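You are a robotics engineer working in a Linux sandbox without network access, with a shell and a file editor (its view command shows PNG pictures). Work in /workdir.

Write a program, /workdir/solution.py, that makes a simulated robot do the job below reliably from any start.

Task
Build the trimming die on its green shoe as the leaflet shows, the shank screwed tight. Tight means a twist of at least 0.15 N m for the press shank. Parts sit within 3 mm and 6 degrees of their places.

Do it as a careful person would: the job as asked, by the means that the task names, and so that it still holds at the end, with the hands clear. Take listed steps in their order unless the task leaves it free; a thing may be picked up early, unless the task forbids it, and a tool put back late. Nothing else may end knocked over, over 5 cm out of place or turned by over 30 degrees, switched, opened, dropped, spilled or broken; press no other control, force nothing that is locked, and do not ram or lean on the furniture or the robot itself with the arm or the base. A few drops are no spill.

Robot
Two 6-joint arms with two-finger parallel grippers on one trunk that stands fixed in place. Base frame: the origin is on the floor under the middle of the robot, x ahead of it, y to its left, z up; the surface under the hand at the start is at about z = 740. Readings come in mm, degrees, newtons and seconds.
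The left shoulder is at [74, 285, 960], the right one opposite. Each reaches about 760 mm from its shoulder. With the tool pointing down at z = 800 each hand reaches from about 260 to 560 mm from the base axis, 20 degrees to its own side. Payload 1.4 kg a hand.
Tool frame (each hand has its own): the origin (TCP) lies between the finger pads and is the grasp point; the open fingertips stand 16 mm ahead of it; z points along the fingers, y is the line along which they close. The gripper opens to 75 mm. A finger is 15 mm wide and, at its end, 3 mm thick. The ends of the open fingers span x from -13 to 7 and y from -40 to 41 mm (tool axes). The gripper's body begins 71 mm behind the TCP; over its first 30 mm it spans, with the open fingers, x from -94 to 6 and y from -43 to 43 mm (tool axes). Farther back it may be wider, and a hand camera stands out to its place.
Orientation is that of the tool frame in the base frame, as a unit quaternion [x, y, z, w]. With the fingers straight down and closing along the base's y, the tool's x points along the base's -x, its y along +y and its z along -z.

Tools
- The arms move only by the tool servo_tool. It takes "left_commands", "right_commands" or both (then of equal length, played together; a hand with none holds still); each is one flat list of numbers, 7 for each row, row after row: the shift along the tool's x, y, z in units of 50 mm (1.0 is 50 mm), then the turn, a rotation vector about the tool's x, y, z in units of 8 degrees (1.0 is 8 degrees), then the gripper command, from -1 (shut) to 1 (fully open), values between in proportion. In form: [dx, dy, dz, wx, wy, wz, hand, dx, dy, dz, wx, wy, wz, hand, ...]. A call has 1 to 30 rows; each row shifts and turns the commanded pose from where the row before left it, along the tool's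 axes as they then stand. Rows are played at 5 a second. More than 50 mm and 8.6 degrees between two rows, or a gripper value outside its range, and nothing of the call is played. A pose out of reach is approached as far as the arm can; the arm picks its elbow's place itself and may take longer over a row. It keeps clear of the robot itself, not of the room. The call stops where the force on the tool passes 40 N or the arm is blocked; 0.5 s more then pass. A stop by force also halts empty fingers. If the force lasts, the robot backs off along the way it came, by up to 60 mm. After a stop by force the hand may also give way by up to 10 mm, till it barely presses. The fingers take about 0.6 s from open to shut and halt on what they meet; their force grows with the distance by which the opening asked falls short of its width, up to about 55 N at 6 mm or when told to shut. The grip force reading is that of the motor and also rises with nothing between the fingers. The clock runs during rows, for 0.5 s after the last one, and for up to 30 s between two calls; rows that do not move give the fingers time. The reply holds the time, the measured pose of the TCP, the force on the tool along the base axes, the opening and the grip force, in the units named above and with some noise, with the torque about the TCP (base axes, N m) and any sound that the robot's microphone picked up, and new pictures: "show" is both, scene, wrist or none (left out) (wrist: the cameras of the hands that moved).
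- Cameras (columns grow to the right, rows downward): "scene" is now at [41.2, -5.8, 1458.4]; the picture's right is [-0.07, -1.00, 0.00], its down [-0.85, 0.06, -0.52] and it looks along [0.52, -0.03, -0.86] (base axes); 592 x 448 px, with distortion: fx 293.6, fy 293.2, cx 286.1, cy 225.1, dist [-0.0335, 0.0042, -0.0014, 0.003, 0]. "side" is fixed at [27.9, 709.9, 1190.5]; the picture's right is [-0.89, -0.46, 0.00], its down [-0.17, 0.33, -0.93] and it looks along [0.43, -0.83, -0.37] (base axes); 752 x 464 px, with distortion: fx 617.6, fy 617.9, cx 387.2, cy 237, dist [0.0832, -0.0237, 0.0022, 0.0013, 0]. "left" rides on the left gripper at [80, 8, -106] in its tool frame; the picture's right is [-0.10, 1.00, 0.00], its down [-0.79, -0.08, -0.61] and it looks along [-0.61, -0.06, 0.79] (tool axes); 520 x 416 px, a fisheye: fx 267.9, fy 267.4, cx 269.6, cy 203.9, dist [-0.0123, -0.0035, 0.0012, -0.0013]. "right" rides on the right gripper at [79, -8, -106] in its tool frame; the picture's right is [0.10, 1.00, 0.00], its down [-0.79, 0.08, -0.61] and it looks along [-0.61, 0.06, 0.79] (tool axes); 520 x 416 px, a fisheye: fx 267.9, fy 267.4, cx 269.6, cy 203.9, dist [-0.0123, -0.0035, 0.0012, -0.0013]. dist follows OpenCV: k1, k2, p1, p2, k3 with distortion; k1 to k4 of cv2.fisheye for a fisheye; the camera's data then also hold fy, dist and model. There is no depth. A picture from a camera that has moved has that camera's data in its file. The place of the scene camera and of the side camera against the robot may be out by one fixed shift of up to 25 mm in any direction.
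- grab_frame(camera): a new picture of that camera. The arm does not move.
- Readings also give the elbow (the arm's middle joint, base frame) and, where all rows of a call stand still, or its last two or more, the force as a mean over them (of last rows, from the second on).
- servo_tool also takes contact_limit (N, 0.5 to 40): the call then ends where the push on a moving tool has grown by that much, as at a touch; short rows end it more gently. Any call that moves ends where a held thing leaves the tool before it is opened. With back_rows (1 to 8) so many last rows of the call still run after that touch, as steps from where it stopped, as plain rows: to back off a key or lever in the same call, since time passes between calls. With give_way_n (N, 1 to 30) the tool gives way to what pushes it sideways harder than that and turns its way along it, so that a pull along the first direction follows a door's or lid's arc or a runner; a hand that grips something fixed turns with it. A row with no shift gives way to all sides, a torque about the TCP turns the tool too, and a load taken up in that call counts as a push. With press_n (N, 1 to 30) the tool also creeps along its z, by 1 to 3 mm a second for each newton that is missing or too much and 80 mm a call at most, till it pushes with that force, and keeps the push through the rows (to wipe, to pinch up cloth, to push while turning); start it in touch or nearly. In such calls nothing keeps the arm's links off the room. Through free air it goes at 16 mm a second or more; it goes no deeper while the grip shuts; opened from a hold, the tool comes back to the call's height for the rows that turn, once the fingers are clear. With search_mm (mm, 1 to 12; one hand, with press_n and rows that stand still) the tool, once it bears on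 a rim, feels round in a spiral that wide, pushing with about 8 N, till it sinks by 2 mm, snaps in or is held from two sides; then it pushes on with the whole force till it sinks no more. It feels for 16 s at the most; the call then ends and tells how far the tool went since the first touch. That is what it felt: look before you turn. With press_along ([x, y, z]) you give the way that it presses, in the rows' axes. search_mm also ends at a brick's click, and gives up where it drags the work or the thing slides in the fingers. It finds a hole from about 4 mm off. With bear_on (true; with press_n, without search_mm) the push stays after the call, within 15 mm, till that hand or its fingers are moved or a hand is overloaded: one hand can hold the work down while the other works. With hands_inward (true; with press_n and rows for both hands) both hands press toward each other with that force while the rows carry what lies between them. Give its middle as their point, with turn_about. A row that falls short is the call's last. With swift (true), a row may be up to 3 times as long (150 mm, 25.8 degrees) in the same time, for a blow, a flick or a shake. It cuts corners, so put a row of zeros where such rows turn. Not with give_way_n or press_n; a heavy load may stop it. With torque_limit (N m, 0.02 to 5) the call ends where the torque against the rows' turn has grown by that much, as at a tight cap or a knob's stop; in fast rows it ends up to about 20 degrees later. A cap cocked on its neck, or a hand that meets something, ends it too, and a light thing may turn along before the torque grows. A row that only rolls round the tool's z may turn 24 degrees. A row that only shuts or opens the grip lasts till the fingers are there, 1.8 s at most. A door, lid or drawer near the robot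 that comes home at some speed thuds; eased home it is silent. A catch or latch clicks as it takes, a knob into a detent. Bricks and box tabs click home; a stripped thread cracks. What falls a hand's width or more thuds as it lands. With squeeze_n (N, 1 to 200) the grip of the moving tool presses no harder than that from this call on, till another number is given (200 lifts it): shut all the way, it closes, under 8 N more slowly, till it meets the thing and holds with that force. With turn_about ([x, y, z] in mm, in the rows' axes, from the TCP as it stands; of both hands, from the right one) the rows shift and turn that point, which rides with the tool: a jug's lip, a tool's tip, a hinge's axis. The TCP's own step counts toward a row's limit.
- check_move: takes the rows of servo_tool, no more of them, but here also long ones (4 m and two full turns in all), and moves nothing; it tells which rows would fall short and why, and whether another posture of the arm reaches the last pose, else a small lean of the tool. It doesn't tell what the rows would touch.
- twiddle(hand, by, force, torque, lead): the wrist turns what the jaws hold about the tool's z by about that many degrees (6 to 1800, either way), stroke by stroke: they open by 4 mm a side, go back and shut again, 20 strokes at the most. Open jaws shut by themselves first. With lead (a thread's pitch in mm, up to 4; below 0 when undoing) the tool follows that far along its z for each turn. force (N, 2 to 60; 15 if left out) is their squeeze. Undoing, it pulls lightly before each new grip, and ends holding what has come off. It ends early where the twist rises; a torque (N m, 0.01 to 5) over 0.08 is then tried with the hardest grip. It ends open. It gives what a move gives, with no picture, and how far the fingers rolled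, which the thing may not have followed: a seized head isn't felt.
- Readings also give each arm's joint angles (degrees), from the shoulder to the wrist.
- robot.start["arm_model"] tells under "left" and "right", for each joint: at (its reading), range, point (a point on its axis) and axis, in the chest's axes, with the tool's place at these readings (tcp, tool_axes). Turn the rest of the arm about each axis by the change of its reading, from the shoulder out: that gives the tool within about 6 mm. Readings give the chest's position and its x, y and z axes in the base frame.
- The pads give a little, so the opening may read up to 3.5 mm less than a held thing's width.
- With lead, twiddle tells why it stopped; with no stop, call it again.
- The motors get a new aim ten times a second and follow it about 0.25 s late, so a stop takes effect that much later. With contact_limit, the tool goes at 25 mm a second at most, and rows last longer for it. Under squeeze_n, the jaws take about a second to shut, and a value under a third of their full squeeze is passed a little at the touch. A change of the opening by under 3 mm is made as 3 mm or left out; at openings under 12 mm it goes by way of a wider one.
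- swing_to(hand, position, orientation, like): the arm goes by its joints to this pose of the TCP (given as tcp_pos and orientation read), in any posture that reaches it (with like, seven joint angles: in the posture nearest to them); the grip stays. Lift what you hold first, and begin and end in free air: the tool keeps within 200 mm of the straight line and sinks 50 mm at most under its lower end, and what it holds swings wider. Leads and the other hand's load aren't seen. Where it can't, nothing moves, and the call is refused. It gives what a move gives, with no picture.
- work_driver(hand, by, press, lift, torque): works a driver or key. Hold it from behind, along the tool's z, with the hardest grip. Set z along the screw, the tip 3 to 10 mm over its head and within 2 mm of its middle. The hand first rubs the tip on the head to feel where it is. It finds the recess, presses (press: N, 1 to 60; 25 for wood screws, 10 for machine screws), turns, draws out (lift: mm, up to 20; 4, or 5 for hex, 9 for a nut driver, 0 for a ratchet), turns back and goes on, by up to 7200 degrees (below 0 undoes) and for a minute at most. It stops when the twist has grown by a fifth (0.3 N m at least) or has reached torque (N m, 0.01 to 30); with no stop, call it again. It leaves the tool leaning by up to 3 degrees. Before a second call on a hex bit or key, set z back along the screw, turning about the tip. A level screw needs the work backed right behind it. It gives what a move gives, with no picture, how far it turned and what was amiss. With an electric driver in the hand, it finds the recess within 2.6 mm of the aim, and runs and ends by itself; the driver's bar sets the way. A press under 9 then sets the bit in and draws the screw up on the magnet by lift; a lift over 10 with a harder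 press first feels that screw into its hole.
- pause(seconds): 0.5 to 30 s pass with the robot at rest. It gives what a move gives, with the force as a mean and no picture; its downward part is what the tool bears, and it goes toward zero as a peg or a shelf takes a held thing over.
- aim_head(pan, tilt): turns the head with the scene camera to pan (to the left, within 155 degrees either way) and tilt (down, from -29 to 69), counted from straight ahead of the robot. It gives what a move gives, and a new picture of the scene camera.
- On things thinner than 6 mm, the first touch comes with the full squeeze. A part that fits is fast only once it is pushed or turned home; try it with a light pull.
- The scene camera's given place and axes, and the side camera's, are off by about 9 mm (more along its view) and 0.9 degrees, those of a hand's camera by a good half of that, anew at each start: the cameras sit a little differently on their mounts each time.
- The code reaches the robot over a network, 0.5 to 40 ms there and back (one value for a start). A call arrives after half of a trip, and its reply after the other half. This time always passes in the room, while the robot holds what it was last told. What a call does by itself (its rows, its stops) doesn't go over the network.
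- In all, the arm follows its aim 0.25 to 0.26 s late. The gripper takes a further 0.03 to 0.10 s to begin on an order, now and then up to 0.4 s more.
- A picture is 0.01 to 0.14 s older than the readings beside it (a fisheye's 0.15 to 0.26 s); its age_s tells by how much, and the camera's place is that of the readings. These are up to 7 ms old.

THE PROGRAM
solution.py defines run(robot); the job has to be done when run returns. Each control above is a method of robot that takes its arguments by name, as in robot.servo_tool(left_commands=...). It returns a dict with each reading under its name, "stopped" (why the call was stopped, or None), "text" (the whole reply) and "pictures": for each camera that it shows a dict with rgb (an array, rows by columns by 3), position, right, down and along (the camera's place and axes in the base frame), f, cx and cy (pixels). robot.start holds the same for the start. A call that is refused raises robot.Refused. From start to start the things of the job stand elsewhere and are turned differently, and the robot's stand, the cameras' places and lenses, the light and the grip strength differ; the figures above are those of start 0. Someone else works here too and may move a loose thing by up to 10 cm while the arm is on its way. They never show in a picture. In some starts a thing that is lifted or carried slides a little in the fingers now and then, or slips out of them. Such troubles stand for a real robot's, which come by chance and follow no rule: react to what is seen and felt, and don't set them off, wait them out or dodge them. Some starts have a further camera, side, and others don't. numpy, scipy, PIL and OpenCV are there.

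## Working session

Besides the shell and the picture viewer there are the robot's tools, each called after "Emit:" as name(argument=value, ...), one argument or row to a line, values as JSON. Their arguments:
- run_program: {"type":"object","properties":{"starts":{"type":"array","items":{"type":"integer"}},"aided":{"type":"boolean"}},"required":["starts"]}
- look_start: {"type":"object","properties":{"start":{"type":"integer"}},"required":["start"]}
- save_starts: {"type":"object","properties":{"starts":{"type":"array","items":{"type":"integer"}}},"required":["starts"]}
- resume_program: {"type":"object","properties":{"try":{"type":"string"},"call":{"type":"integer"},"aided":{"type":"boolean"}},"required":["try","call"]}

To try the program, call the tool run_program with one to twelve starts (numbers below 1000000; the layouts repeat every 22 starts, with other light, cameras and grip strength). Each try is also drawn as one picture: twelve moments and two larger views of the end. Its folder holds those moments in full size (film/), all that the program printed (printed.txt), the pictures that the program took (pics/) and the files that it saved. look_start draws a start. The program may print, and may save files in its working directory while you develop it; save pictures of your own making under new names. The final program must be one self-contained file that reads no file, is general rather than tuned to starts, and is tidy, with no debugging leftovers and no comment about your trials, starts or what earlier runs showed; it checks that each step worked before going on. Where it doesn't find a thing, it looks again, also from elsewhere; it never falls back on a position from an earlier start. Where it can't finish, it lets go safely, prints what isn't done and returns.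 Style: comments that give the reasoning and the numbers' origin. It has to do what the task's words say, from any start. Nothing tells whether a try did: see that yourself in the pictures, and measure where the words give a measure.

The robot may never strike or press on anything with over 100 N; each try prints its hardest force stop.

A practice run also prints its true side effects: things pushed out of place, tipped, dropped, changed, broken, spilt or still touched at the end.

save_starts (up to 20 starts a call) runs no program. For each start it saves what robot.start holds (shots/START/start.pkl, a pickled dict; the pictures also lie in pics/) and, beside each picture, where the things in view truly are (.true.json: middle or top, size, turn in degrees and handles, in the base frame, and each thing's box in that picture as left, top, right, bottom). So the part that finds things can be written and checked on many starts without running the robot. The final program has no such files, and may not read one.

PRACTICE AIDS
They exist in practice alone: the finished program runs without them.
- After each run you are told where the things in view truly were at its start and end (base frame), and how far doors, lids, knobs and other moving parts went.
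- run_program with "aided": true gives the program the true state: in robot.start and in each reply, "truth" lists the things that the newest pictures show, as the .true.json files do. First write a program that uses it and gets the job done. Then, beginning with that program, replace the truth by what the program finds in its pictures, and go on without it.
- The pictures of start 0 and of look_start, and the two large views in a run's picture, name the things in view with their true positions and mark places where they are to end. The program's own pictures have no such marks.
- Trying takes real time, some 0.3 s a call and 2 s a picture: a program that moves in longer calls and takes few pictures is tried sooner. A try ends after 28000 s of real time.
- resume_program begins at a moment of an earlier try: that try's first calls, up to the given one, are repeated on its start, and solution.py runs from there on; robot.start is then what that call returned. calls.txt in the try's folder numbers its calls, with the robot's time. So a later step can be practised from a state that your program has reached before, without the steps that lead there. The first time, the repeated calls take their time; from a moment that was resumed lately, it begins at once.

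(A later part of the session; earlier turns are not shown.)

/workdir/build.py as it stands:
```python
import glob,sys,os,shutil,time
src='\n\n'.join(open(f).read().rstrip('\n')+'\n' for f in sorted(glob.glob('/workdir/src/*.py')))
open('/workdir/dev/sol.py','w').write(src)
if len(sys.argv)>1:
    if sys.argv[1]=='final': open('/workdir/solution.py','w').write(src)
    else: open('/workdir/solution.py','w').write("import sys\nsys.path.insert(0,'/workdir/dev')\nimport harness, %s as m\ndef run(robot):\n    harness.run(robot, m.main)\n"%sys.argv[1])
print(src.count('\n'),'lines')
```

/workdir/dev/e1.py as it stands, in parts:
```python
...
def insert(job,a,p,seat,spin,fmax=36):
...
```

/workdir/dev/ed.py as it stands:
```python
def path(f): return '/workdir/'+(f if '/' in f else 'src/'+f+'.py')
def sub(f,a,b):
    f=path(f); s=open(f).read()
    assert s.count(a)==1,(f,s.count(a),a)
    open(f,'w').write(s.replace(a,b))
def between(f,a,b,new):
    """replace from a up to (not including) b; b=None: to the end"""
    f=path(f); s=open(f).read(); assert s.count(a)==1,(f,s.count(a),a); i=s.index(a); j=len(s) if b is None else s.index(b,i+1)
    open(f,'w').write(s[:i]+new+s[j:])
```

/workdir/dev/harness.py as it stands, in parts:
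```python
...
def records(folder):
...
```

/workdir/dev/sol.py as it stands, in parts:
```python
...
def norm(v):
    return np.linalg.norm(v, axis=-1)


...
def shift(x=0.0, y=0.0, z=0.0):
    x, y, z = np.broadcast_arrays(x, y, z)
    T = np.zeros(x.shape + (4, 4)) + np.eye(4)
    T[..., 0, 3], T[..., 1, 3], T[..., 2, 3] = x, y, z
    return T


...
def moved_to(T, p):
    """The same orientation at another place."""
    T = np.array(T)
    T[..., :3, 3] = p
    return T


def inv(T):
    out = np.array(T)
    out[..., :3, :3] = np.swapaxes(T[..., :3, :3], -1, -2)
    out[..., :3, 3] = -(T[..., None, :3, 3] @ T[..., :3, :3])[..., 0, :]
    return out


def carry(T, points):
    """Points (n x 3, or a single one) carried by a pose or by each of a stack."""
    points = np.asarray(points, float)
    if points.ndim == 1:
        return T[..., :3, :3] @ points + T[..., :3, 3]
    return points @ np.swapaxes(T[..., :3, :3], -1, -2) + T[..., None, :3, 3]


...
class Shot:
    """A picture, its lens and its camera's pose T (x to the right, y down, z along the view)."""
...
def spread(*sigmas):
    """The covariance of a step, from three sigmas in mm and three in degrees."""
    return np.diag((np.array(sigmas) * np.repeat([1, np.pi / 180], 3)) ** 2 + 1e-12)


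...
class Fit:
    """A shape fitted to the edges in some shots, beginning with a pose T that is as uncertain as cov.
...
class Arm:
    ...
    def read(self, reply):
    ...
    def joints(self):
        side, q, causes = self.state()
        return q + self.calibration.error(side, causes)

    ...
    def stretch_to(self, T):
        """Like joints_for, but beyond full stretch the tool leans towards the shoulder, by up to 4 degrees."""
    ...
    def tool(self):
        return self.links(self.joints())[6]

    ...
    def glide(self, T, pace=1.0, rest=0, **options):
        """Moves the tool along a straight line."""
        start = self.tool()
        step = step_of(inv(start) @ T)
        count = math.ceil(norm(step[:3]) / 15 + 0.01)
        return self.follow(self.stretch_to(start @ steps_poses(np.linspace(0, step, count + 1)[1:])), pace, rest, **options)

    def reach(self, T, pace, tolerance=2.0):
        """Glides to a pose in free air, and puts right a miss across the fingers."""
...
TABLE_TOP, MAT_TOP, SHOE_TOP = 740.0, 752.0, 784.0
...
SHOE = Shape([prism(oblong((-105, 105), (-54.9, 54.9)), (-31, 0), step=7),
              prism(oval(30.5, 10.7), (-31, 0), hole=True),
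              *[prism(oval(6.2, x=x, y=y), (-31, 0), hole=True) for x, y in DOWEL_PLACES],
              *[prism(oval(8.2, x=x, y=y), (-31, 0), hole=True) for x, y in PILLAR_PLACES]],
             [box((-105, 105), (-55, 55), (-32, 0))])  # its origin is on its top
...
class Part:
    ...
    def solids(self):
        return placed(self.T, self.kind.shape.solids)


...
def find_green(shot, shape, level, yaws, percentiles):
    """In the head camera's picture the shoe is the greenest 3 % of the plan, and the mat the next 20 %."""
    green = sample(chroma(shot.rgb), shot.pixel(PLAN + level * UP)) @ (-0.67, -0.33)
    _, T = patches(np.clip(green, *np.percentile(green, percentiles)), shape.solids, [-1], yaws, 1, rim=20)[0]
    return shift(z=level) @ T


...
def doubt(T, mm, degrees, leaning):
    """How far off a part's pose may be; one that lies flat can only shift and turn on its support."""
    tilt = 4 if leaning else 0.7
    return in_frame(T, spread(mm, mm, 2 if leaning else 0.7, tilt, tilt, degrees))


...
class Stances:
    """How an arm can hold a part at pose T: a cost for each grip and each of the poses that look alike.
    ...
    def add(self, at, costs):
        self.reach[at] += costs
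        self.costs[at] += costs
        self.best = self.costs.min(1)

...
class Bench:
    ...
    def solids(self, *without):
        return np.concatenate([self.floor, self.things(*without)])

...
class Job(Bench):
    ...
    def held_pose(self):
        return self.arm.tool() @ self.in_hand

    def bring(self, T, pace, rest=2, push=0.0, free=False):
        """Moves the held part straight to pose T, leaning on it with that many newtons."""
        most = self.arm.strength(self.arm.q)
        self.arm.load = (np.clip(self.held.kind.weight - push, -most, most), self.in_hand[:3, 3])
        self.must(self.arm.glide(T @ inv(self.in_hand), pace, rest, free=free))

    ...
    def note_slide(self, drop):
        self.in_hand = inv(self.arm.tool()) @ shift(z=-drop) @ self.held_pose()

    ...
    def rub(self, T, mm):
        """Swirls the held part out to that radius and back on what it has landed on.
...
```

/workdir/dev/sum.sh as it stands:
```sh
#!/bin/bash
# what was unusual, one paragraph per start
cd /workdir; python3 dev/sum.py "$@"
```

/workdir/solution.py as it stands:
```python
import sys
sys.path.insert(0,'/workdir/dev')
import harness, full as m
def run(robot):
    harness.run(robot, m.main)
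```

```bash
cd /workdir && dev/sum.sh 038
```

```text
# 1002 shank(r t90 p30) sq-pl(0.0 -0.3 -2.1°) sq-pl(0 -0.5 -0.2°) sq-pu(-0.3 -0.2 -1.5°)
# 1003 shank(r t89 p31 to) | shank(r t90 p36) sq-pl(0.5 -0.3 -2.1°) sq-pl(-0.2 -0.2 -0.3°) sq-pu(-0.4 -0.1 -1.1°)
# 1004 collar(l p19) !325 held thing left tool | collar(r p18) !340 out of reach | bush(r p43) 1.7e-0.7 !push home | bush(l p42) 2.4e-0.4 !push home | shank(r t90 p6) 4.4 !push home sq-pl(0.2 -0.5 -2.1°) sq-pl(-0.1 -0.8 0.2°) sq-pu(0.1 -0.9 -0.6°)
# 1005 pin(r p1) 2.2e-2.2 !push home 1.8e-1.8 | pin(r p24) !156 dowel pin is not where it was | pin(r t91 p5 to) | pin(l t90 p48) 3.8e0.2 !push home | block(l p11 to) | collar(r p19) 1.6e-1.6 | plate(l p48) !slide 7.0 | shank(r t91 p25) sq-pl(-0.3 1.5 -1.1°) sq-pl(-0.8 -0.3 -0.2°) sq-pu(-0.3 0.8 -2.2°) sq-pu(0.0 -1.0 1.1°)
# 1006 bush(r p37 to) | pillar(r p66 to) | block(r p18 to) | block(r p54) !jump -1 [-6.2 2.0 -3.3 1.1 0.1 -0.6] q [12 70 35 55 37 -74] load 4 0.50/118 | stripper(l p1 to) | stripper(r p41) | plate(l p27 to) | plate(r p30) | bush(r p43) 2.6e-0.6 !push home | shank(r t90 p42) !713 press shank did not go in | shank(r p36) sq-pl(0.7 0 -1.7°) sq-pl(0.2 -0.2 0.6°) sq-pu(0.5 0.1 -0.5°)
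# 1007 pin(r t90 p12 to) !173 held thing left tool | block(l p18) !jump 1 [8.7 0.4 -0.5 1.2 -0.1 1.1] q [36 65 35 65 76 -51] load 4 0.72/58 | spring(r p30) !slide 10.0 | shank(r t89 p43 to) | shank(l t89 p29) sq-pl(0.4 0.4 -1.3°) sq-pl(0.0 -0.3 -0.3°) sq-pu(1.5 -0.1 -1.6°) sq-pu(0.4 -0.3 0.3°)
```

```bash
cd /workdir; grep -n "TROUBLE 340" runs/038_start1004/log.txt; awk '/TROUBLE 325/{f=1} f{print; n++} n>42{exit}' runs/038_start1004/log.txt | cut -c1-165
```

```text
354:! TROUBLE 340 the arm did not get there: out of reach
! TROUBLE 325 the arm did not get there: stopped in row 5 (left hand): the held thing left the tool; the commanded pose is now the measured one
   326 l let_go at [-43.1 188.7 32.0] miss [0.7 -0.4 1.8 0.2 -0.3 0.1] load 0 F [-1 -1 -1] gap 38.2  
   327 l let_go at [-54.1 196.6 74.2] miss [1.3 1.4 -0.6 0.2 -0.4 0.0] load 0 F [0 1 -1] gap 38.2  
   328 l go at [-32.4 202.4 160.2] miss [-0.3 -0.9 -0.2 0 0.3 0.2] load 0 F [-0 0 -1] gap 74.9  
   330 l go at [-31.6 237.7 162.4] miss [0.3 -0.8 0.1 -0.1 0.2 -0.1] load 0 F [2 -2 -0] gap 74.9  
   332 l go at [-46.0 154.6 153.1] miss [-0.2 0.9 -0.4 -0.1 -0.1 -0.2] load 0 F [-3 2 -1] gap 74.9  
   334 l go at [-99.7 236.3 154.8] miss [0.0 -1.5 -0.7 0.1 -0.1 -0.1] load 0 F [1 3 -1] gap 74.9  
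   336 l go at [3.8 261.1 158.2] miss [0.4 0.1 0.4 -0.1 0.1 0.1] load 0 F [1 -1 1] gap 74.9  
FOUND collar [285 30 754]t0e3
== checkpoint 337 collar t=630
PLAN collar r cost 11 at [285 30 754] tilt 0 grip [2 0 16] pitch 18/18 seat lean 0.0 0.0
   338 l go at [462.8 344.4 278.5] miss [-1.1 1.5 -1.0 0.0 0.3 0.1] load 0 F [-1 -3 -2] gap 74.9  
   340 r go at [-46.0 197.9 26.7] miss [-2.9 -4.6 -1.6 0.1 -0.2 -1.1] load 0 F [-0 -3 1] gap 37.4  STOP out of reach
! stop in go 340 out of reach
! TROUBLE 340 the arm did not get there: out of reach
   341 r let_go at [-44.8 196.8 19.9] miss [1.2 -1.1 -6.8 -0.2 0.3 0.7] load 0 F [-1 -4 0] gap 43.6  
   342 r let_go at [-34.2 205.6 55.9] miss [-0.6 0 -6.7 -0.1 0.7 0.6] load 0 F [1 2 -1] gap 43.6  
== checkpoint 342 collar t=647
PLAN collar r cost 11 at [285 30 754] tilt 0 grip [-6 0 13] pitch 48/48 seat lean 0.0 0.0
   343 r go at [-85.7 166.2 14.2] miss [0.7 -1.1 0.6 -0.4 -0.1 0.0] load 0 F [1 0 2] gap 37.4  
  fit pick collar pic 29 shoe 0.78/64 score 0.53/71 moved [0.1 0.0 -1.1 0.6 -0.4 -0.1] TRUE[0.8 -0.3 -0.9] tilt 0/1
   345 r reach at [-73.8 178.7 -3.2] miss [-0.3 0.9 0.0 0 0.1 -0.1] load 0 F [1 -0 1] gap 37.4  
   346 r grasp at [-60.5 189.0 -16.3] miss [0.3 0.8 1.5 0.2 -0.1 0.1] load 0 F [1 -0 1] gap 37.4  
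  shut gap 24.5 of 26.0
   348 r pick at [-57.8 192.8 14.2] miss [-1.1 0 0.3 0.2 0.2 -0.1] load 0 F [-0 1 -3] gap 24.5  
   349 r go at [-76.7 -0.8 127.4] miss [-0.7 -0.8 -0.6 0.5 -0.2 0] load 0 F [0 -1 1] gap 24.1  
  fit check_hold collar pic 30 shoe 0.59/80 score 0.66/51 moved [-3.8 2.5 0.2 2.0 4.3 0.1] TRUE[3.2 3.6 -2.4] tilt 1/5
  slid? 4 0.64
  slid? 7 0.23
  slid? 10 0.16
  held check_hold collar  TRUE[0.3 0.2 -2.3] tilt 1/1
   351 r seek at [-76.7 0.3 111.9] miss [-0.7 0.3 -2.1 0.3 -0.1 -0.1] load 0 F [-2 -1 -0] gap 24.1  
   352 r seek at [-76.9 -0.2 104.5] miss [-0.9 -0.2 -0.5 0.1 0.3 0.1] load 0 F [1 0 1] gap 24.1  
   353 r seek at [-78.1 1.1 97.0] miss [-2.1 1.1 -7.0 0.6 0.9 -0.1] load -3 F [1 1 0] gap 24.1  
   354 r press at [-77.1 1.2 71.1] miss [-0.3 1.0 -3.9 0.5 0.2 0.1] load -1 F [-0 -1 1] gap 24.1  
   355 r press at [-77.4 0.4 46.1] miss [-0.8 0.7 -3.0 0.4 0.2 -0.2] load -1 F [0 0 1] gap 24.1  
   356 r press at [-76.7 0.5 21.4] miss [-0.5 0.9 -2.7 0.5 0.5 -0.2] load -1 F [1 1 1] gap 24.1  
   357 r press at [-75.5 -0.8 13.7] miss [0.7 -0.3 2.7 0 0.0 0.1] load -1 F [-1 -0 3] gap 24.1  
   358 r press at [-75.5 -0.8 13.7] miss [1.4 -0.8 2.7 0 0 0.1] load -1 F [-1 -1 2] gap 24.1  
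   359 r press at [-75.1 -0.7 13.9] miss [2.4 -1.2 2.9 -0.1 -0.3 0.2] load -4 F [0 -1 8] gap 24.1  
   360 r press at [-75.3 -0.9 14.0] miss [3.0 -1.9 3.0 -0.3 -0.6 0.2] load -6 F [-0 -0 10] gap 24.1  
   361 r lower at [-75.5 -1.0 14.8] miss [1.2 -1.2 0.8 -0.3 -0.4 0.1] load -1 F [1 0 -1] gap 24.1  
   362 r let_go at [-80.2 1.8 29.0] miss [0.1 0.1 0.2 0.1 0.2 0.1] load 0 F [0 0 -2] gap 38.2  
```

```bash
cd /workdir && awk '/^PLAN shank/{f=1} f{print; n++} n>52{exit}' runs/038_start1004/log.txt | grep -v "slid?" | cut -c1-150
```

```text
PLAN shank r cost 13 at [515 -336 753] tilt 90 grip [-8 0 5] pitch 6/84 seat lean 0.0 0.0
   589 l go at [463.8 344.5 277.8] miss [0.3 1.8 -1.4 0.4 0.2 0.4] load 0 F [0 -2 -3] gap 74.9  
   590 r go at [-396.3 -87.1 21.7] miss [1.2 -1.0 0.2 -0.2 -0.2 0.1] load 0 F [-4 0 0] gap 36.7  
  fit pick shank pic 55 shoe 0.00/0x score 0.42/91 moved [0.2 0 0.6 -0.1 0.7 0]
   592 r reach at [-395.1 -84.3 -1.0] miss [-0.3 1.1 -0.3 0.2 -0.3 0] load 0 F [1 0 1] gap 44.6  
   593 r grasp at [-393.4 -83.6 -23.0] miss [-0.3 1.5 -0.4 0.4 0.1 -0.2] load 0 F [-0 0 1] gap 44.6  
  shut gap 24.1 of 25.0
   595 r pick at [-388.1 -81.6 11.9] miss [0.7 1.3 -2.5 0.5 0.1 0.0] load 1 F [1 -1 -2] gap 24.1  
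   597 r go at [0.3 -0.1 132.3] miss [0.3 -0.1 -1.7 -0.2 0.4 0.2] load 1 F [-0 0 1] gap 24.1  
  fit check_hold shank pic 56 shoe 0.00/0x score 0.62/25 moved [-0.7 0.2 -0.1 0.6 -0.2 0.0]
  held check_hold shank 
   599 r seek at [0.1 0.6 117.7] miss [0.1 0.6 -2.3 0.3 0 0.1] load 1 F [-0 0 1] gap 24.1  
   600 r seek at [-0.7 -0.4 110.0] miss [-0.7 -0.4 -1.0 0.2 0.2 -0.2] load 1 F [-2 -0 1] gap 24.1  
   601 r seek at [-0.2 0.0 106.3] miss [-0.2 0.0 -3.7 0.0 0.5 -0.4] load -2 F [-2 -3 2] gap 24.1  
   602 r press at [-0.4 -0.3 105.1] miss [-0.2 -0.2 1.1 0 -0.1 0.1] load 0 F [-4 -2 1] gap 24.1  
   603 r press at [0 -0.4 105.3] miss [0.1 -0.4 1.3 -0.1 -0.2 0.0] load 0 F [0 -0 1] gap 24.1  
   604 r press at [0.1 -0.4 105.4] miss [0.3 -0.6 1.4 0 -0.3 0] load -3 F [-0 0 4] gap 24.1  
   605 r lower at [0.1 -0.4 105.4] miss [0.3 -0.3 0.0 -0.1 -0.1 0] load 0 F [3 1 -2] gap 24.1  
   606 r let_go at [-7.4 -0.4 111.0] miss [-0.1 0.0 0.2 0 0.1 0.0] load 0 F [2 0 -2] gap 37.1  
   607 r let_go at [-52.1 -1.2 117.9] miss [0.1 -0.8 2.4 -0.8 -0.3 0] load 0 F [3 2 -3] gap 37.1  
   609 r go at [-57.6 27.5 223.6] miss [-0.1 -1.8 0.0 0.1 0 -0.4] load 0 F [1 -0 -2] gap 74.9  
  guide pic 57 score 0.58 proud 4.4
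  left 4.4 
! push home
   611 r go at [-654.3 181.3 277.9] miss [0.6 0.4 0.6 0.1 -0.1 0.4] load 0 F [1 -2 2] gap 74.9  
   612 l go at [5.4 23.4 148.7] miss [-0.9 -0.2 0.9 -0.1 0.1 0.0] load 0 F [0 -0 1] gap 36.7  
   614 l reach at [5.1 12.2 128.0] miss [1.7 -0.4 0.1 -0.1 -0.4 0.0] load 0 F [-3 1 -0] gap 44.6  
   615 l grasp at [0.8 0 109.8] miss [0.3 -1.9 0.9 -0.1 0 -0.2] load 0 F [-4 2 -0] gap 44.6  
  shut gap 24.1 of 25.0
   617 l press at [0.4 0 109.0] miss [0.4 0 5.0 0 0.0 -0.1] load 0 F [-0 0 7] gap 24.1  
   618 l press at [0.3 -0.1 109.4] miss [0.5 -0.1 3.4 -0.1 0.1 0.0] load -3 F [-0 0 7] gap 24.1  
   619 l press at [0.2 0.0 109.4] miss [0.6 0 3.0 -0.1 0 0.0] load -5 F [-0 0 9] gap 24.1  
   620 l lower at [0.3 -0.1 109.5] miss [0.3 -0.1 0.1 0.3 0 0.2] load 0 F [-4 3 -0] gap 24.1  
   621 l let_go at [0.5 -0.6 110.0] miss [0.3 0.1 -0.1 0.2 -0.2 0.3] load 0 F [-3 2 -0] gap 37.1  
   622 l let_go at [7.9 21.9 147.6] miss [1.9 0.9 -1.5 0.4 0.0 0.2] load 0 F [2 -0 0] gap 37.1  
   624 l go at [-3.2 17.3 204.7] miss [0.3 -1.7 1.1 -0.3 0.1 -0.2] load 0 F [-3 0 -1] gap 74.9  
  guide pic 58 score 0.55 proud 0.7
  left 0.7 
== checkpoint 625 tighten t=1134
   626 l go at [-15.1 21.5 139.3] miss [2.2 4.2 -4.8 1.2 -0.8 0.2] load 0 F [-2 2 0] gap 37.1  
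   628 l reach at [-11.8 8.8 123.1] miss [-1.6 -1.5 -3.6 0 0.2 -0.3] load 0 F [0 -2 -0] gap 37.1  
   629 l reach at [-10.2 8.7 136.0] miss [0.0 -1.6 9.2 -0.8 0.4 0.3] load 0 F [2 -1 -1] gap 37.1  
   630 l reach at [-11.5 7.2 128.1] miss [-1.2 -3.1 1.3 -0.7 0.2 -0.1] load 0 F [2 -2 2] gap 37.1  
   631 l reach at [-9.1 15.6 120.1] miss [1.2 5.4 -6.7 1.4 -0.3 0.3] load 0 F [-3 4 0] gap 37.1  
   632 l tighten at [-2.4 -0.5 104.1] miss [-1.0 -1.9 -1.1 -0.2 0.3 -0.1] load 0 F [0 -1 1] gap 37.1 tz 0.04 
   633 l tighten at [1.2 -1.9 108.5] miss [-0.8 -1.9 3.4 -0.5 0.3 0.2] load 0 F [-5 1 -1] gap 37.1 tz 0.03 
   634 l tighten at [-1.5 1.0 105.4] miss [-0.1 -0.4 0.3 0.1 -0.1 0.0] load 0 F [-2 2 -0] gap 37.1 tz -0.05 
  shut gap 24.1 of 25.0
   636 l tighten at [2.2 -0.2 105.0] miss [0.2 -0.2 -0.1 0 0.1 0.4] load -2 F [-4 0 1] gap 24.1 tz 0.08 
   637 l tighten at [2.4 -0.6 104.4] miss [0.2 -0.4 -0.6 0.0 0.2 -0.2] load 0 F [1 -1 1] gap 37.1 tz 0.06 
```

```bash
cd /workdir && awk '/^PLAN shank/{f=1} f{print; n++} n>105{exit}' runs/038_start1006/log.txt | grep -v "slid?" | cut -c1-125 | sed 's/ gap.*//' | awk 'NR<32 || NR>72'
```

```text
PLAN shank r cost 13 at [408 -258 765] tilt 90 grip [6 0 17] pitch 42/48 seat lean 0.0 0.0
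   635 r go at [-173.2 210.5 22.9] miss [1.3 -0.9 1.9 -0.1 -0.2 0.2] load 0 F [1 -1 2]
  fit pick shank pic 68 shoe 0.74/117 score 0.47/91 moved [4.7 3.1 2.3 -0.1 -0.2 0.4]
   637 r reach at [-174.8 202.4 4.9] miss [-1.5 2.7 -1.1 0.3 0 -0.1] load 0 F [-2 -1 2]
   638 r reach at [-172.8 196.4 7.4] miss [0.5 -3.2 1.4 -0.5 0.1 0.0] load 0 F [-1 -1 1]
   639 r reach at [-172.7 202.3 5.9] miss [0.7 2.7 -0.2 0.3 -0.3 0.0] load 0 F [1 1 -2]
   640 r reach at [-175.1 201.1 4.6] miss [-1.7 1.4 -1.5 0.1 0.4 -0.2] load 0 F [-1 0 1]
   641 r grasp at [-175.5 186.0 -10.6] miss [0.9 0.7 -0.3 0.5 0.0 0.1] load 0 F [-2 0 2]
  shut
   643 r pick at [-178.3 168.0 28.2] miss [0.3 -0.1 -0.3 0.4 0.0 0.5] load 1 F [-1 1 -4]
   644 r go at [0.0 -0.5 133.4] miss [0.0 -0.5 -0.6 0.0 0.2 0] load 1 F [-5 -0 -1]
  fit check_hold shank pic 69 shoe 0.39/32x score 0.55/50 moved [2.7 0.4 2.5 0.1 -5.5 0.1]
  held check_hold shank 
   646 r seek at [0.3 -0.8 118.7] miss [0.3 -0.8 -1.3 0.2 -0.7 -0.2] load 1 F [5 0 0]
   647 r seek at [1.2 -1.2 117.8] miss [1.2 -1.2 6.8 -0.5 -1.2 0.2] load 1 F [3 0 3]
   648 r seek at [1.7 -1.4 117.2] miss [1.7 -1.4 7.2 -0.2 -1.6 0] load -2 F [4 -1 4]
   649 r seek at [2.4 -0.7 116.3] miss [2.4 -0.7 6.3 -0.7 -1.2 0.5] load -9 F [-4 0 9]
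   650 r seek at [6.5 -2.0 113.9] miss [6.5 -2.0 3.9 -1.6 -0.8 0.6] load -15 F [0 2 14]
   651 r seek at [-1.2 0.7 119.6] miss [-0.4 0 -0.4 -0.4 0.9 0.2] load 1 F [-1 0 -3]
   652 r seek at [0.4 -0.1 117.1] miss [1.2 -0.8 6.1 -0.4 -0.6 0.1] load 1 F [1 -0 1]
   653 r seek at [-0.4 -0.4 110.6] miss [0.4 -1.1 0.6 0.0 0.0 0] load -2 F [-5 -0 3]
   654 r seek at [-1.3 -0.3 109.9] miss [-0.6 -1.0 -0.1 0.1 0.2 -0.2] load -9 F [-1 0 5]
   655 r seek at [-1.4 -0.6 109.3] miss [-0.7 -1.3 -0.7 -0.2 0.2 -0.4] load -15 F [-1 -1 12]
   656 r seek at [-1.4 1.2 118.2] miss [-0.8 -0.5 -1.8 -0.3 0.2 0.0] load 1 F [1 -0 -2]
   657 r seek at [-0.6 0.4 115.8] miss [-0.1 -1.4 4.8 -0.7 0.0 0.2] load 1 F [-4 -0 -0]
   658 r seek at [-1.0 -0.3 110.9] miss [-0.5 -2.1 0.9 -0.3 -0.1 -0.1] load -2 F [2 -2 3]
   659 r seek at [-1.3 -0.5 110.2] miss [-0.8 -2.3 0.2 -0.4 0 -0.3] load -9 F [4 -1 8]
   660 r seek at [-1.6 0.1 109.2] miss [-1.1 -1.6 -0.8 -0.5 0.2 -0.1] load -15 F [-0 -0 12]
   661 r seek at [-0.3 1.8 122.4] miss [-1.4 -0.4 2.4 0.2 0.4 -0.3] load 1 F [-1 1 -3]
   662 r seek at [1.9 1.4 116.9] miss [0.8 -0.7 5.9 -0.5 -0.8 0.3] load 1 F [1 0 2]
   663 r seek at [2.1 1.0 116.7] miss [0.9 -1.1 6.7 -0.5 -0.9 0.2] load -2 F [2 -0 6]
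   705 r seek at [0.5 -0.7 110.5] miss [-1.8 1.9 -0.5 1.0 -0.1 -0.2] load 1 F [-2 -2 1]
   706 r seek at [1.3 -0.3 109.8] miss [-1.0 2.2 -0.2 0.9 0.2 0.0] load -2 F [-7 -1 3]
   707 r seek at [0.2 -0.5 109.0] miss [-2.0 2.0 -1.0 0.8 0.4 -0.1] load -9 F [0 -1 8]
   708 r seek at [0.1 -1.0 108.3] miss [-2.2 1.6 -1.7 0.6 0.4 -0.2] load -15 F [1 0 13]
   709 r seek at [2.0 -1.6 115.7] miss [-0.3 3.2 -4.3 1.2 0.4 0] load 1 F [-6 1 -2]
   710 r seek at [1.3 -2.0 110.4] miss [-1.0 2.7 -0.6 1.2 -0.3 0.2] load 1 F [2 -1 1]
   711 r seek at [0.5 -1.5 110.2] miss [-1.9 3.3 0.2 0.9 0.1 0.2] load -2 F [4 -1 2]
   712 r seek at [0.3 -1.5 109.2] miss [-2.0 3.2 -0.8 0.7 0.3 0.2] load -9 F [0 -1 8]
   713 r seek at [0.1 -1.9 108.8] miss [-2.3 2.9 -1.2 0.5 0.4 0.3] load -15 F [-1 -1 13]
! TROUBLE 713 the press shank did not go in
   714 r put_aside at [-0.2 -0.2 118.6] miss [-0.2 1.7 -8.4 0.6 1.2 -0.2] load 1 F [-1 1 -4]
   715 r put_aside at [11.6 -4.4 187.8] miss [11.6 -2.5 60.8 -5.3 -7.5 1.9] load 9 F [0 2 -3]
   716 r put_aside at [-1.7 -2.6 123.5] miss [-1.8 -0.7 -3.5 0.4 0.1 -0.2] load 1 F [2 1 -0]
   718 r go at [101.4 127.4 13.6] miss [-2.0 -0.2 0.9 0.1 0.3 -0.1] load 1 F [-0 -1 -1]
  fit check_hold shank pic 70 shoe 0.80/112 score 0.46/50 moved [-0.9 -2.0 -1.9 -3.1 1.6 0.1]
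  held check_hold shank 
   720 r set_down at [104.7 126.1 -4.5] miss [1.2 -1.5 1.8 -0.4 -0.3 0.1] load 1 F [1 -1 -1]
   721 r set_down at [104.6 126.5 -6.3] miss [1.1 -1.1 7.0 -0.6 -0.2 0.0] load 1 F [-2 -4 1]
   722 r set_down at [105.1 126.3 -6.5] miss [1.5 -1.3 6.8 -0.6 -0.3 0] load -1 F [-1 -1 4]
   723 r let_go at [109.5 131.0 10.7] miss [1.5 -0.8 0.1 -0.3 -0.4 0.1] load 0 F [0 -1 0]
   724 r let_go at [126.8 161.1 42.2] miss [1.2 0.3 1.9 0 -0.2 0] load 0 F [0 -1 -2]
  fit set_down shank pic 71 shoe 0.86/113 score 0.55/91 moved [-2.2 -3.0 1.1 -0.6 0.1 1.0]
   726 r go at [-493.9 353.3 276.2] miss [-1.7 -1.8 -1.1 -0.6 -0.2 0.4] load 0 F [2 -2 0]
   727 l go at [121.3 136.1 175.8] miss [-0.4 -0.6 2.1 -0.1 0.1 0.3] load 0 F [-2 1 -1]
   729 l go at [106.0 182.9 163.4] miss [-0.6 -3.0 0.7 -0.3 0.2 -0.1] load 0 F [3 -2 1]
   731 l go at [149.7 210.0 150.1] miss [1.0 1.2 -1.0 0.2 -0.1 0.3] load 0 F [1 -2 -0]
   733 l go at [120.1 109.5 163.4] miss [0.1 0.3 -0.3 0.2 -0.3 -0.1] load 0 F [-2 1 0]
   735 l go at [154.2 121.8 153.3] miss [-0.2 0.1 -1.3 0.1 0.1 -0.1] load 0 F [-4 1 -0]
```

```bash
cd /workdir && cat > tmp/rs.py <<'EOF'
import sys,re,glob,numpy as np
seqs=[]
for a in sys.argv[1:]:
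  for d in sorted(glob.glob('/workdir/runs/'+a+'*')):
    cur=[]
    for l in open(d+'/log.txt'):
        m=re.match(r'\s+\d+ . (\w+) at \[.*?\] miss \[(\S+) (\S+) (\S+) ',l)
        if not m: continue
        v=np.array([float(m[i]) for i in (2,3,4)])
        if m[1]=='reach': cur.append(v)
        elif cur: seqs.append((cur,v)); cur=[]
print(len(seqs),'lens',np.bincount([len(s) for s,_ in seqs]))
for k in (1,2,3):
    r=[(s[k]@s[k-1]/(s[k-1]@s[k-1])) for s,_ in seqs if len(s)>k]
    if r: print('ratio',k,np.percentile(r,[10,25,50,75,90]).round(2))
for k in (1,2,3,4):
    g=[np.linalg.norm(v) for s,v in seqs if len(s)==k]
    if g: print('final miss after',k,np.percentile(g,[50,90,100]).round(1))
EOF
python3 tmp/rs.py 036 038
```

```text
287 lens [  0 213  34  18  22]
ratio 1 [-1.26 -0.89 -0.49 -0.09  0.43]
ratio 2 [-1.64 -0.69 -0.22  0.4   0.64]
ratio 3 [-1.42 -1.   -0.73 -0.07  0.28]
final miss after 1 [1.4 2.7 8.8]
final miss after 2 [2.  4.3 8.6]
final miss after 3 [2.1 3.3 4.2]
final miss after 4 [2.3 7.3 8.3]
```

```bash
cd /workdir && cat > tmp/e3.py <<'EOF'
import sys; sys.path.insert(0,'/workdir/dev')
from ed import *
between('c_arm','    def reach(self','    def set_opening','''    def reach(self, T, pace, tolerance=2.0):
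        """Glides to a pose in free air, and puts right a miss across the fingers."""
        miss = np.zeros(6)
        for _ in range(4):
            if not self.glide(T, pace, 2):
                return False
            if norm(carry(inv(T), self.tool()[:3, 3])[:2]) < tolerance:
                break
            before, miss = miss, np.clip(self.stretch_to(T) - self.joints(), -1, 1)
            lasting = 0.6 * miss * (miss * before > 0)  # a joint that ends on the same side twice has a wrong aim
            self.aim -= lasting
            self.doubt[:, 0, 0] += lasting ** 2
        return True

''')
between('i_job','            for step, push in enumerate((3.0, 10.0, 16.0)','            chance *= ','''            levels = [off()[2]]
            for step, push in enumerate((3.0, 10.0, 16.0) if kind.round else (3.0, 3.0)):
                if step and not kind.round:
                    self.rub(at(-2), 2.0)
                else:
                    self.bring(at(-2), 0.1, push=push)
                levels.append(off()[2])
                if levels[-1] < kind.lead - 4.5:
                    return off()[:2] / 4 + landed / 4
                if step and levels[-2] - levels[-1] < 0.7:
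                    break
            if levels[2] > kind.lead + 3.5:  # it lands early, so it hangs lower than was thought
                self.note_slide(levels[2] - kind.lead - 1)
''')
between('i_job','        free = max([T[2, 3] + 5]','        targets = [Stances(self.arm, kind, T, self.solids(self.held)','''        mouths = [seat[2, 3] + kind.lead for seat in seats if norm((seat - T)[:2, 3]) < 15]
        clear = moved_to(T, np.r_[T[:2, 3], max([T[2, 3] + 5] + [mouth + 18 for mouth in mouths])])
        for pull in (0, 4, 8, 13, 18, 23, 28):  # by small steps, since the arm leaps as the part comes loose
            if any(self.held_pose()[2, 3] < mouth + 3 for mouth in mouths):
                self.bring(clear, 0.25, 3, push=-pull)
        self.bring(clear, 0.25, 3, free=True)
''')
EOF
python3 tmp/e3.py && python3 build.py && awk 'length>120{n++} END{print n}' dev/sol.py && cat > tmp/ovs.py <<'EOF'
import sys; sys.path.insert(0,'/workdir/dev')
from sol import *
import glob,json
for d in sorted(glob.glob('/workdir/runs/03[678]*')):
    f=[p for p in sorted(glob.glob(d+'/pics/*_scene.png')) if '/000_' not in p]
    if not f: continue
    import harness
    try: L=harness.records(d)
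    except Exception as e: continue
    p=[harness.rgb(r['pictures']['scene']) for n,k,r in L if n=='aim_head'][0]
    o=Shot(p); fit=Fit([o], SHOE, find_green(o, SHOE, SHOE_TOP, np.arange(0, 180, 6), (88, 99)), spread(9, 9, 3, 1, 1, 5))
    bad=[Fit([o], SHOE, shift(*s)@fit.T, spread(9, 9, 3, 1, 1, 5)).score for s in ((0,250),(0,-250),(-120,0),(-60,80))]
    print(d[-9:],'%.2f'%fit.score,fit.count,np.round(bad,2))
EOF
python3 tmp/ovs.py
```

```text
2264 lines
33
6_start10 0.70 246 [0.27 0.22 0.15 0.2 ]
6_start15 0.77 246 [0.25 0.29 0.25 0.16]
6_start18 0.76 246 [0.28 0.23 0.21 0.18]
6_start19 0.77 246 [0.21 0.25 0.17 0.15]
36_start2 0.66 246 [0.28 0.26 0.19 0.18]
6_start21 0.71 266 [0.29 0.23 0.22 0.17]
start1002 0.78 246 [0.27 0.28 0.19 0.16]
start1003 0.80 246 [0.24 0.21 0.19 0.15]
start1004 0.70 246 [0.24 0.18 0.17 0.17]
start1005 0.69 246 [0.26 0.23 0.2  0.14]
start1006 0.64 246 [0.25 0.28 0.18 0.19]
start1007 0.81 246 [0.27 0.29 0.27 0.18]
```

```bash
cd /workdir && for f in src/*.py; do awk -v f=$(basename $f) 'length>120{print f":"NR":"length}' $f; done | tr '\n' ' '; python3 -m pyflakes dev/sol.py 2>&1 | head; python3 - <<'EOF'
import ast,re
s=open('/workdir/dev/sol.py').read(); t=ast.parse(s)
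names=set()
for n in ast.walk(t):
    if isinstance(n,(ast.FunctionDef,ast.ClassDef)): names.add(n.name)
    if isinstance(n,ast.Name) and isinstance(n.ctx,ast.Store): names.add(n.id)
    if isinstance(n,ast.Attribute) and isinstance(n.ctx,ast.Store): names.add(n.attr)
    if isinstance(n,ast.arg): names.add(n.arg)
print([n for n in names if len(re.findall(r'\b'+n+r'\b',s))<2])
EOF
```

```text
a_geom.py:149:122 b_vision.py:278:121 c_arm.py:195:132 c_arm.py:260:124 c_arm.py:287:125 c_arm.py:310:124 d_space.py:31:125 e_parts.py:17:124 e_parts.py:56:121 e_parts.py:87:137 e_parts.py:124:147 e_parts.py:127:126 e_parts.py:129:173 e_parts.py:132:145 e_parts.py:136:139 e_parts.py:139:153 e_parts.py:143:126 e_parts.py:144:123 e_parts.py:152:124 f_find.py:95:130 g_plan.py:48:125 g_plan.py:68:133 g_plan.py:182:128 h_bench.py:126:126 h_bench.py:192:131 h_bench.py:196:132 h_bench.py:197:124 h_bench.py:204:133 h_bench.py:214:127 i_job.py:38:129 i_job.py:49:128 i_job.py:50:138 i_job.py:107:126 
python3.13: No module named pyflakes
['on_level', 'HAND']
```

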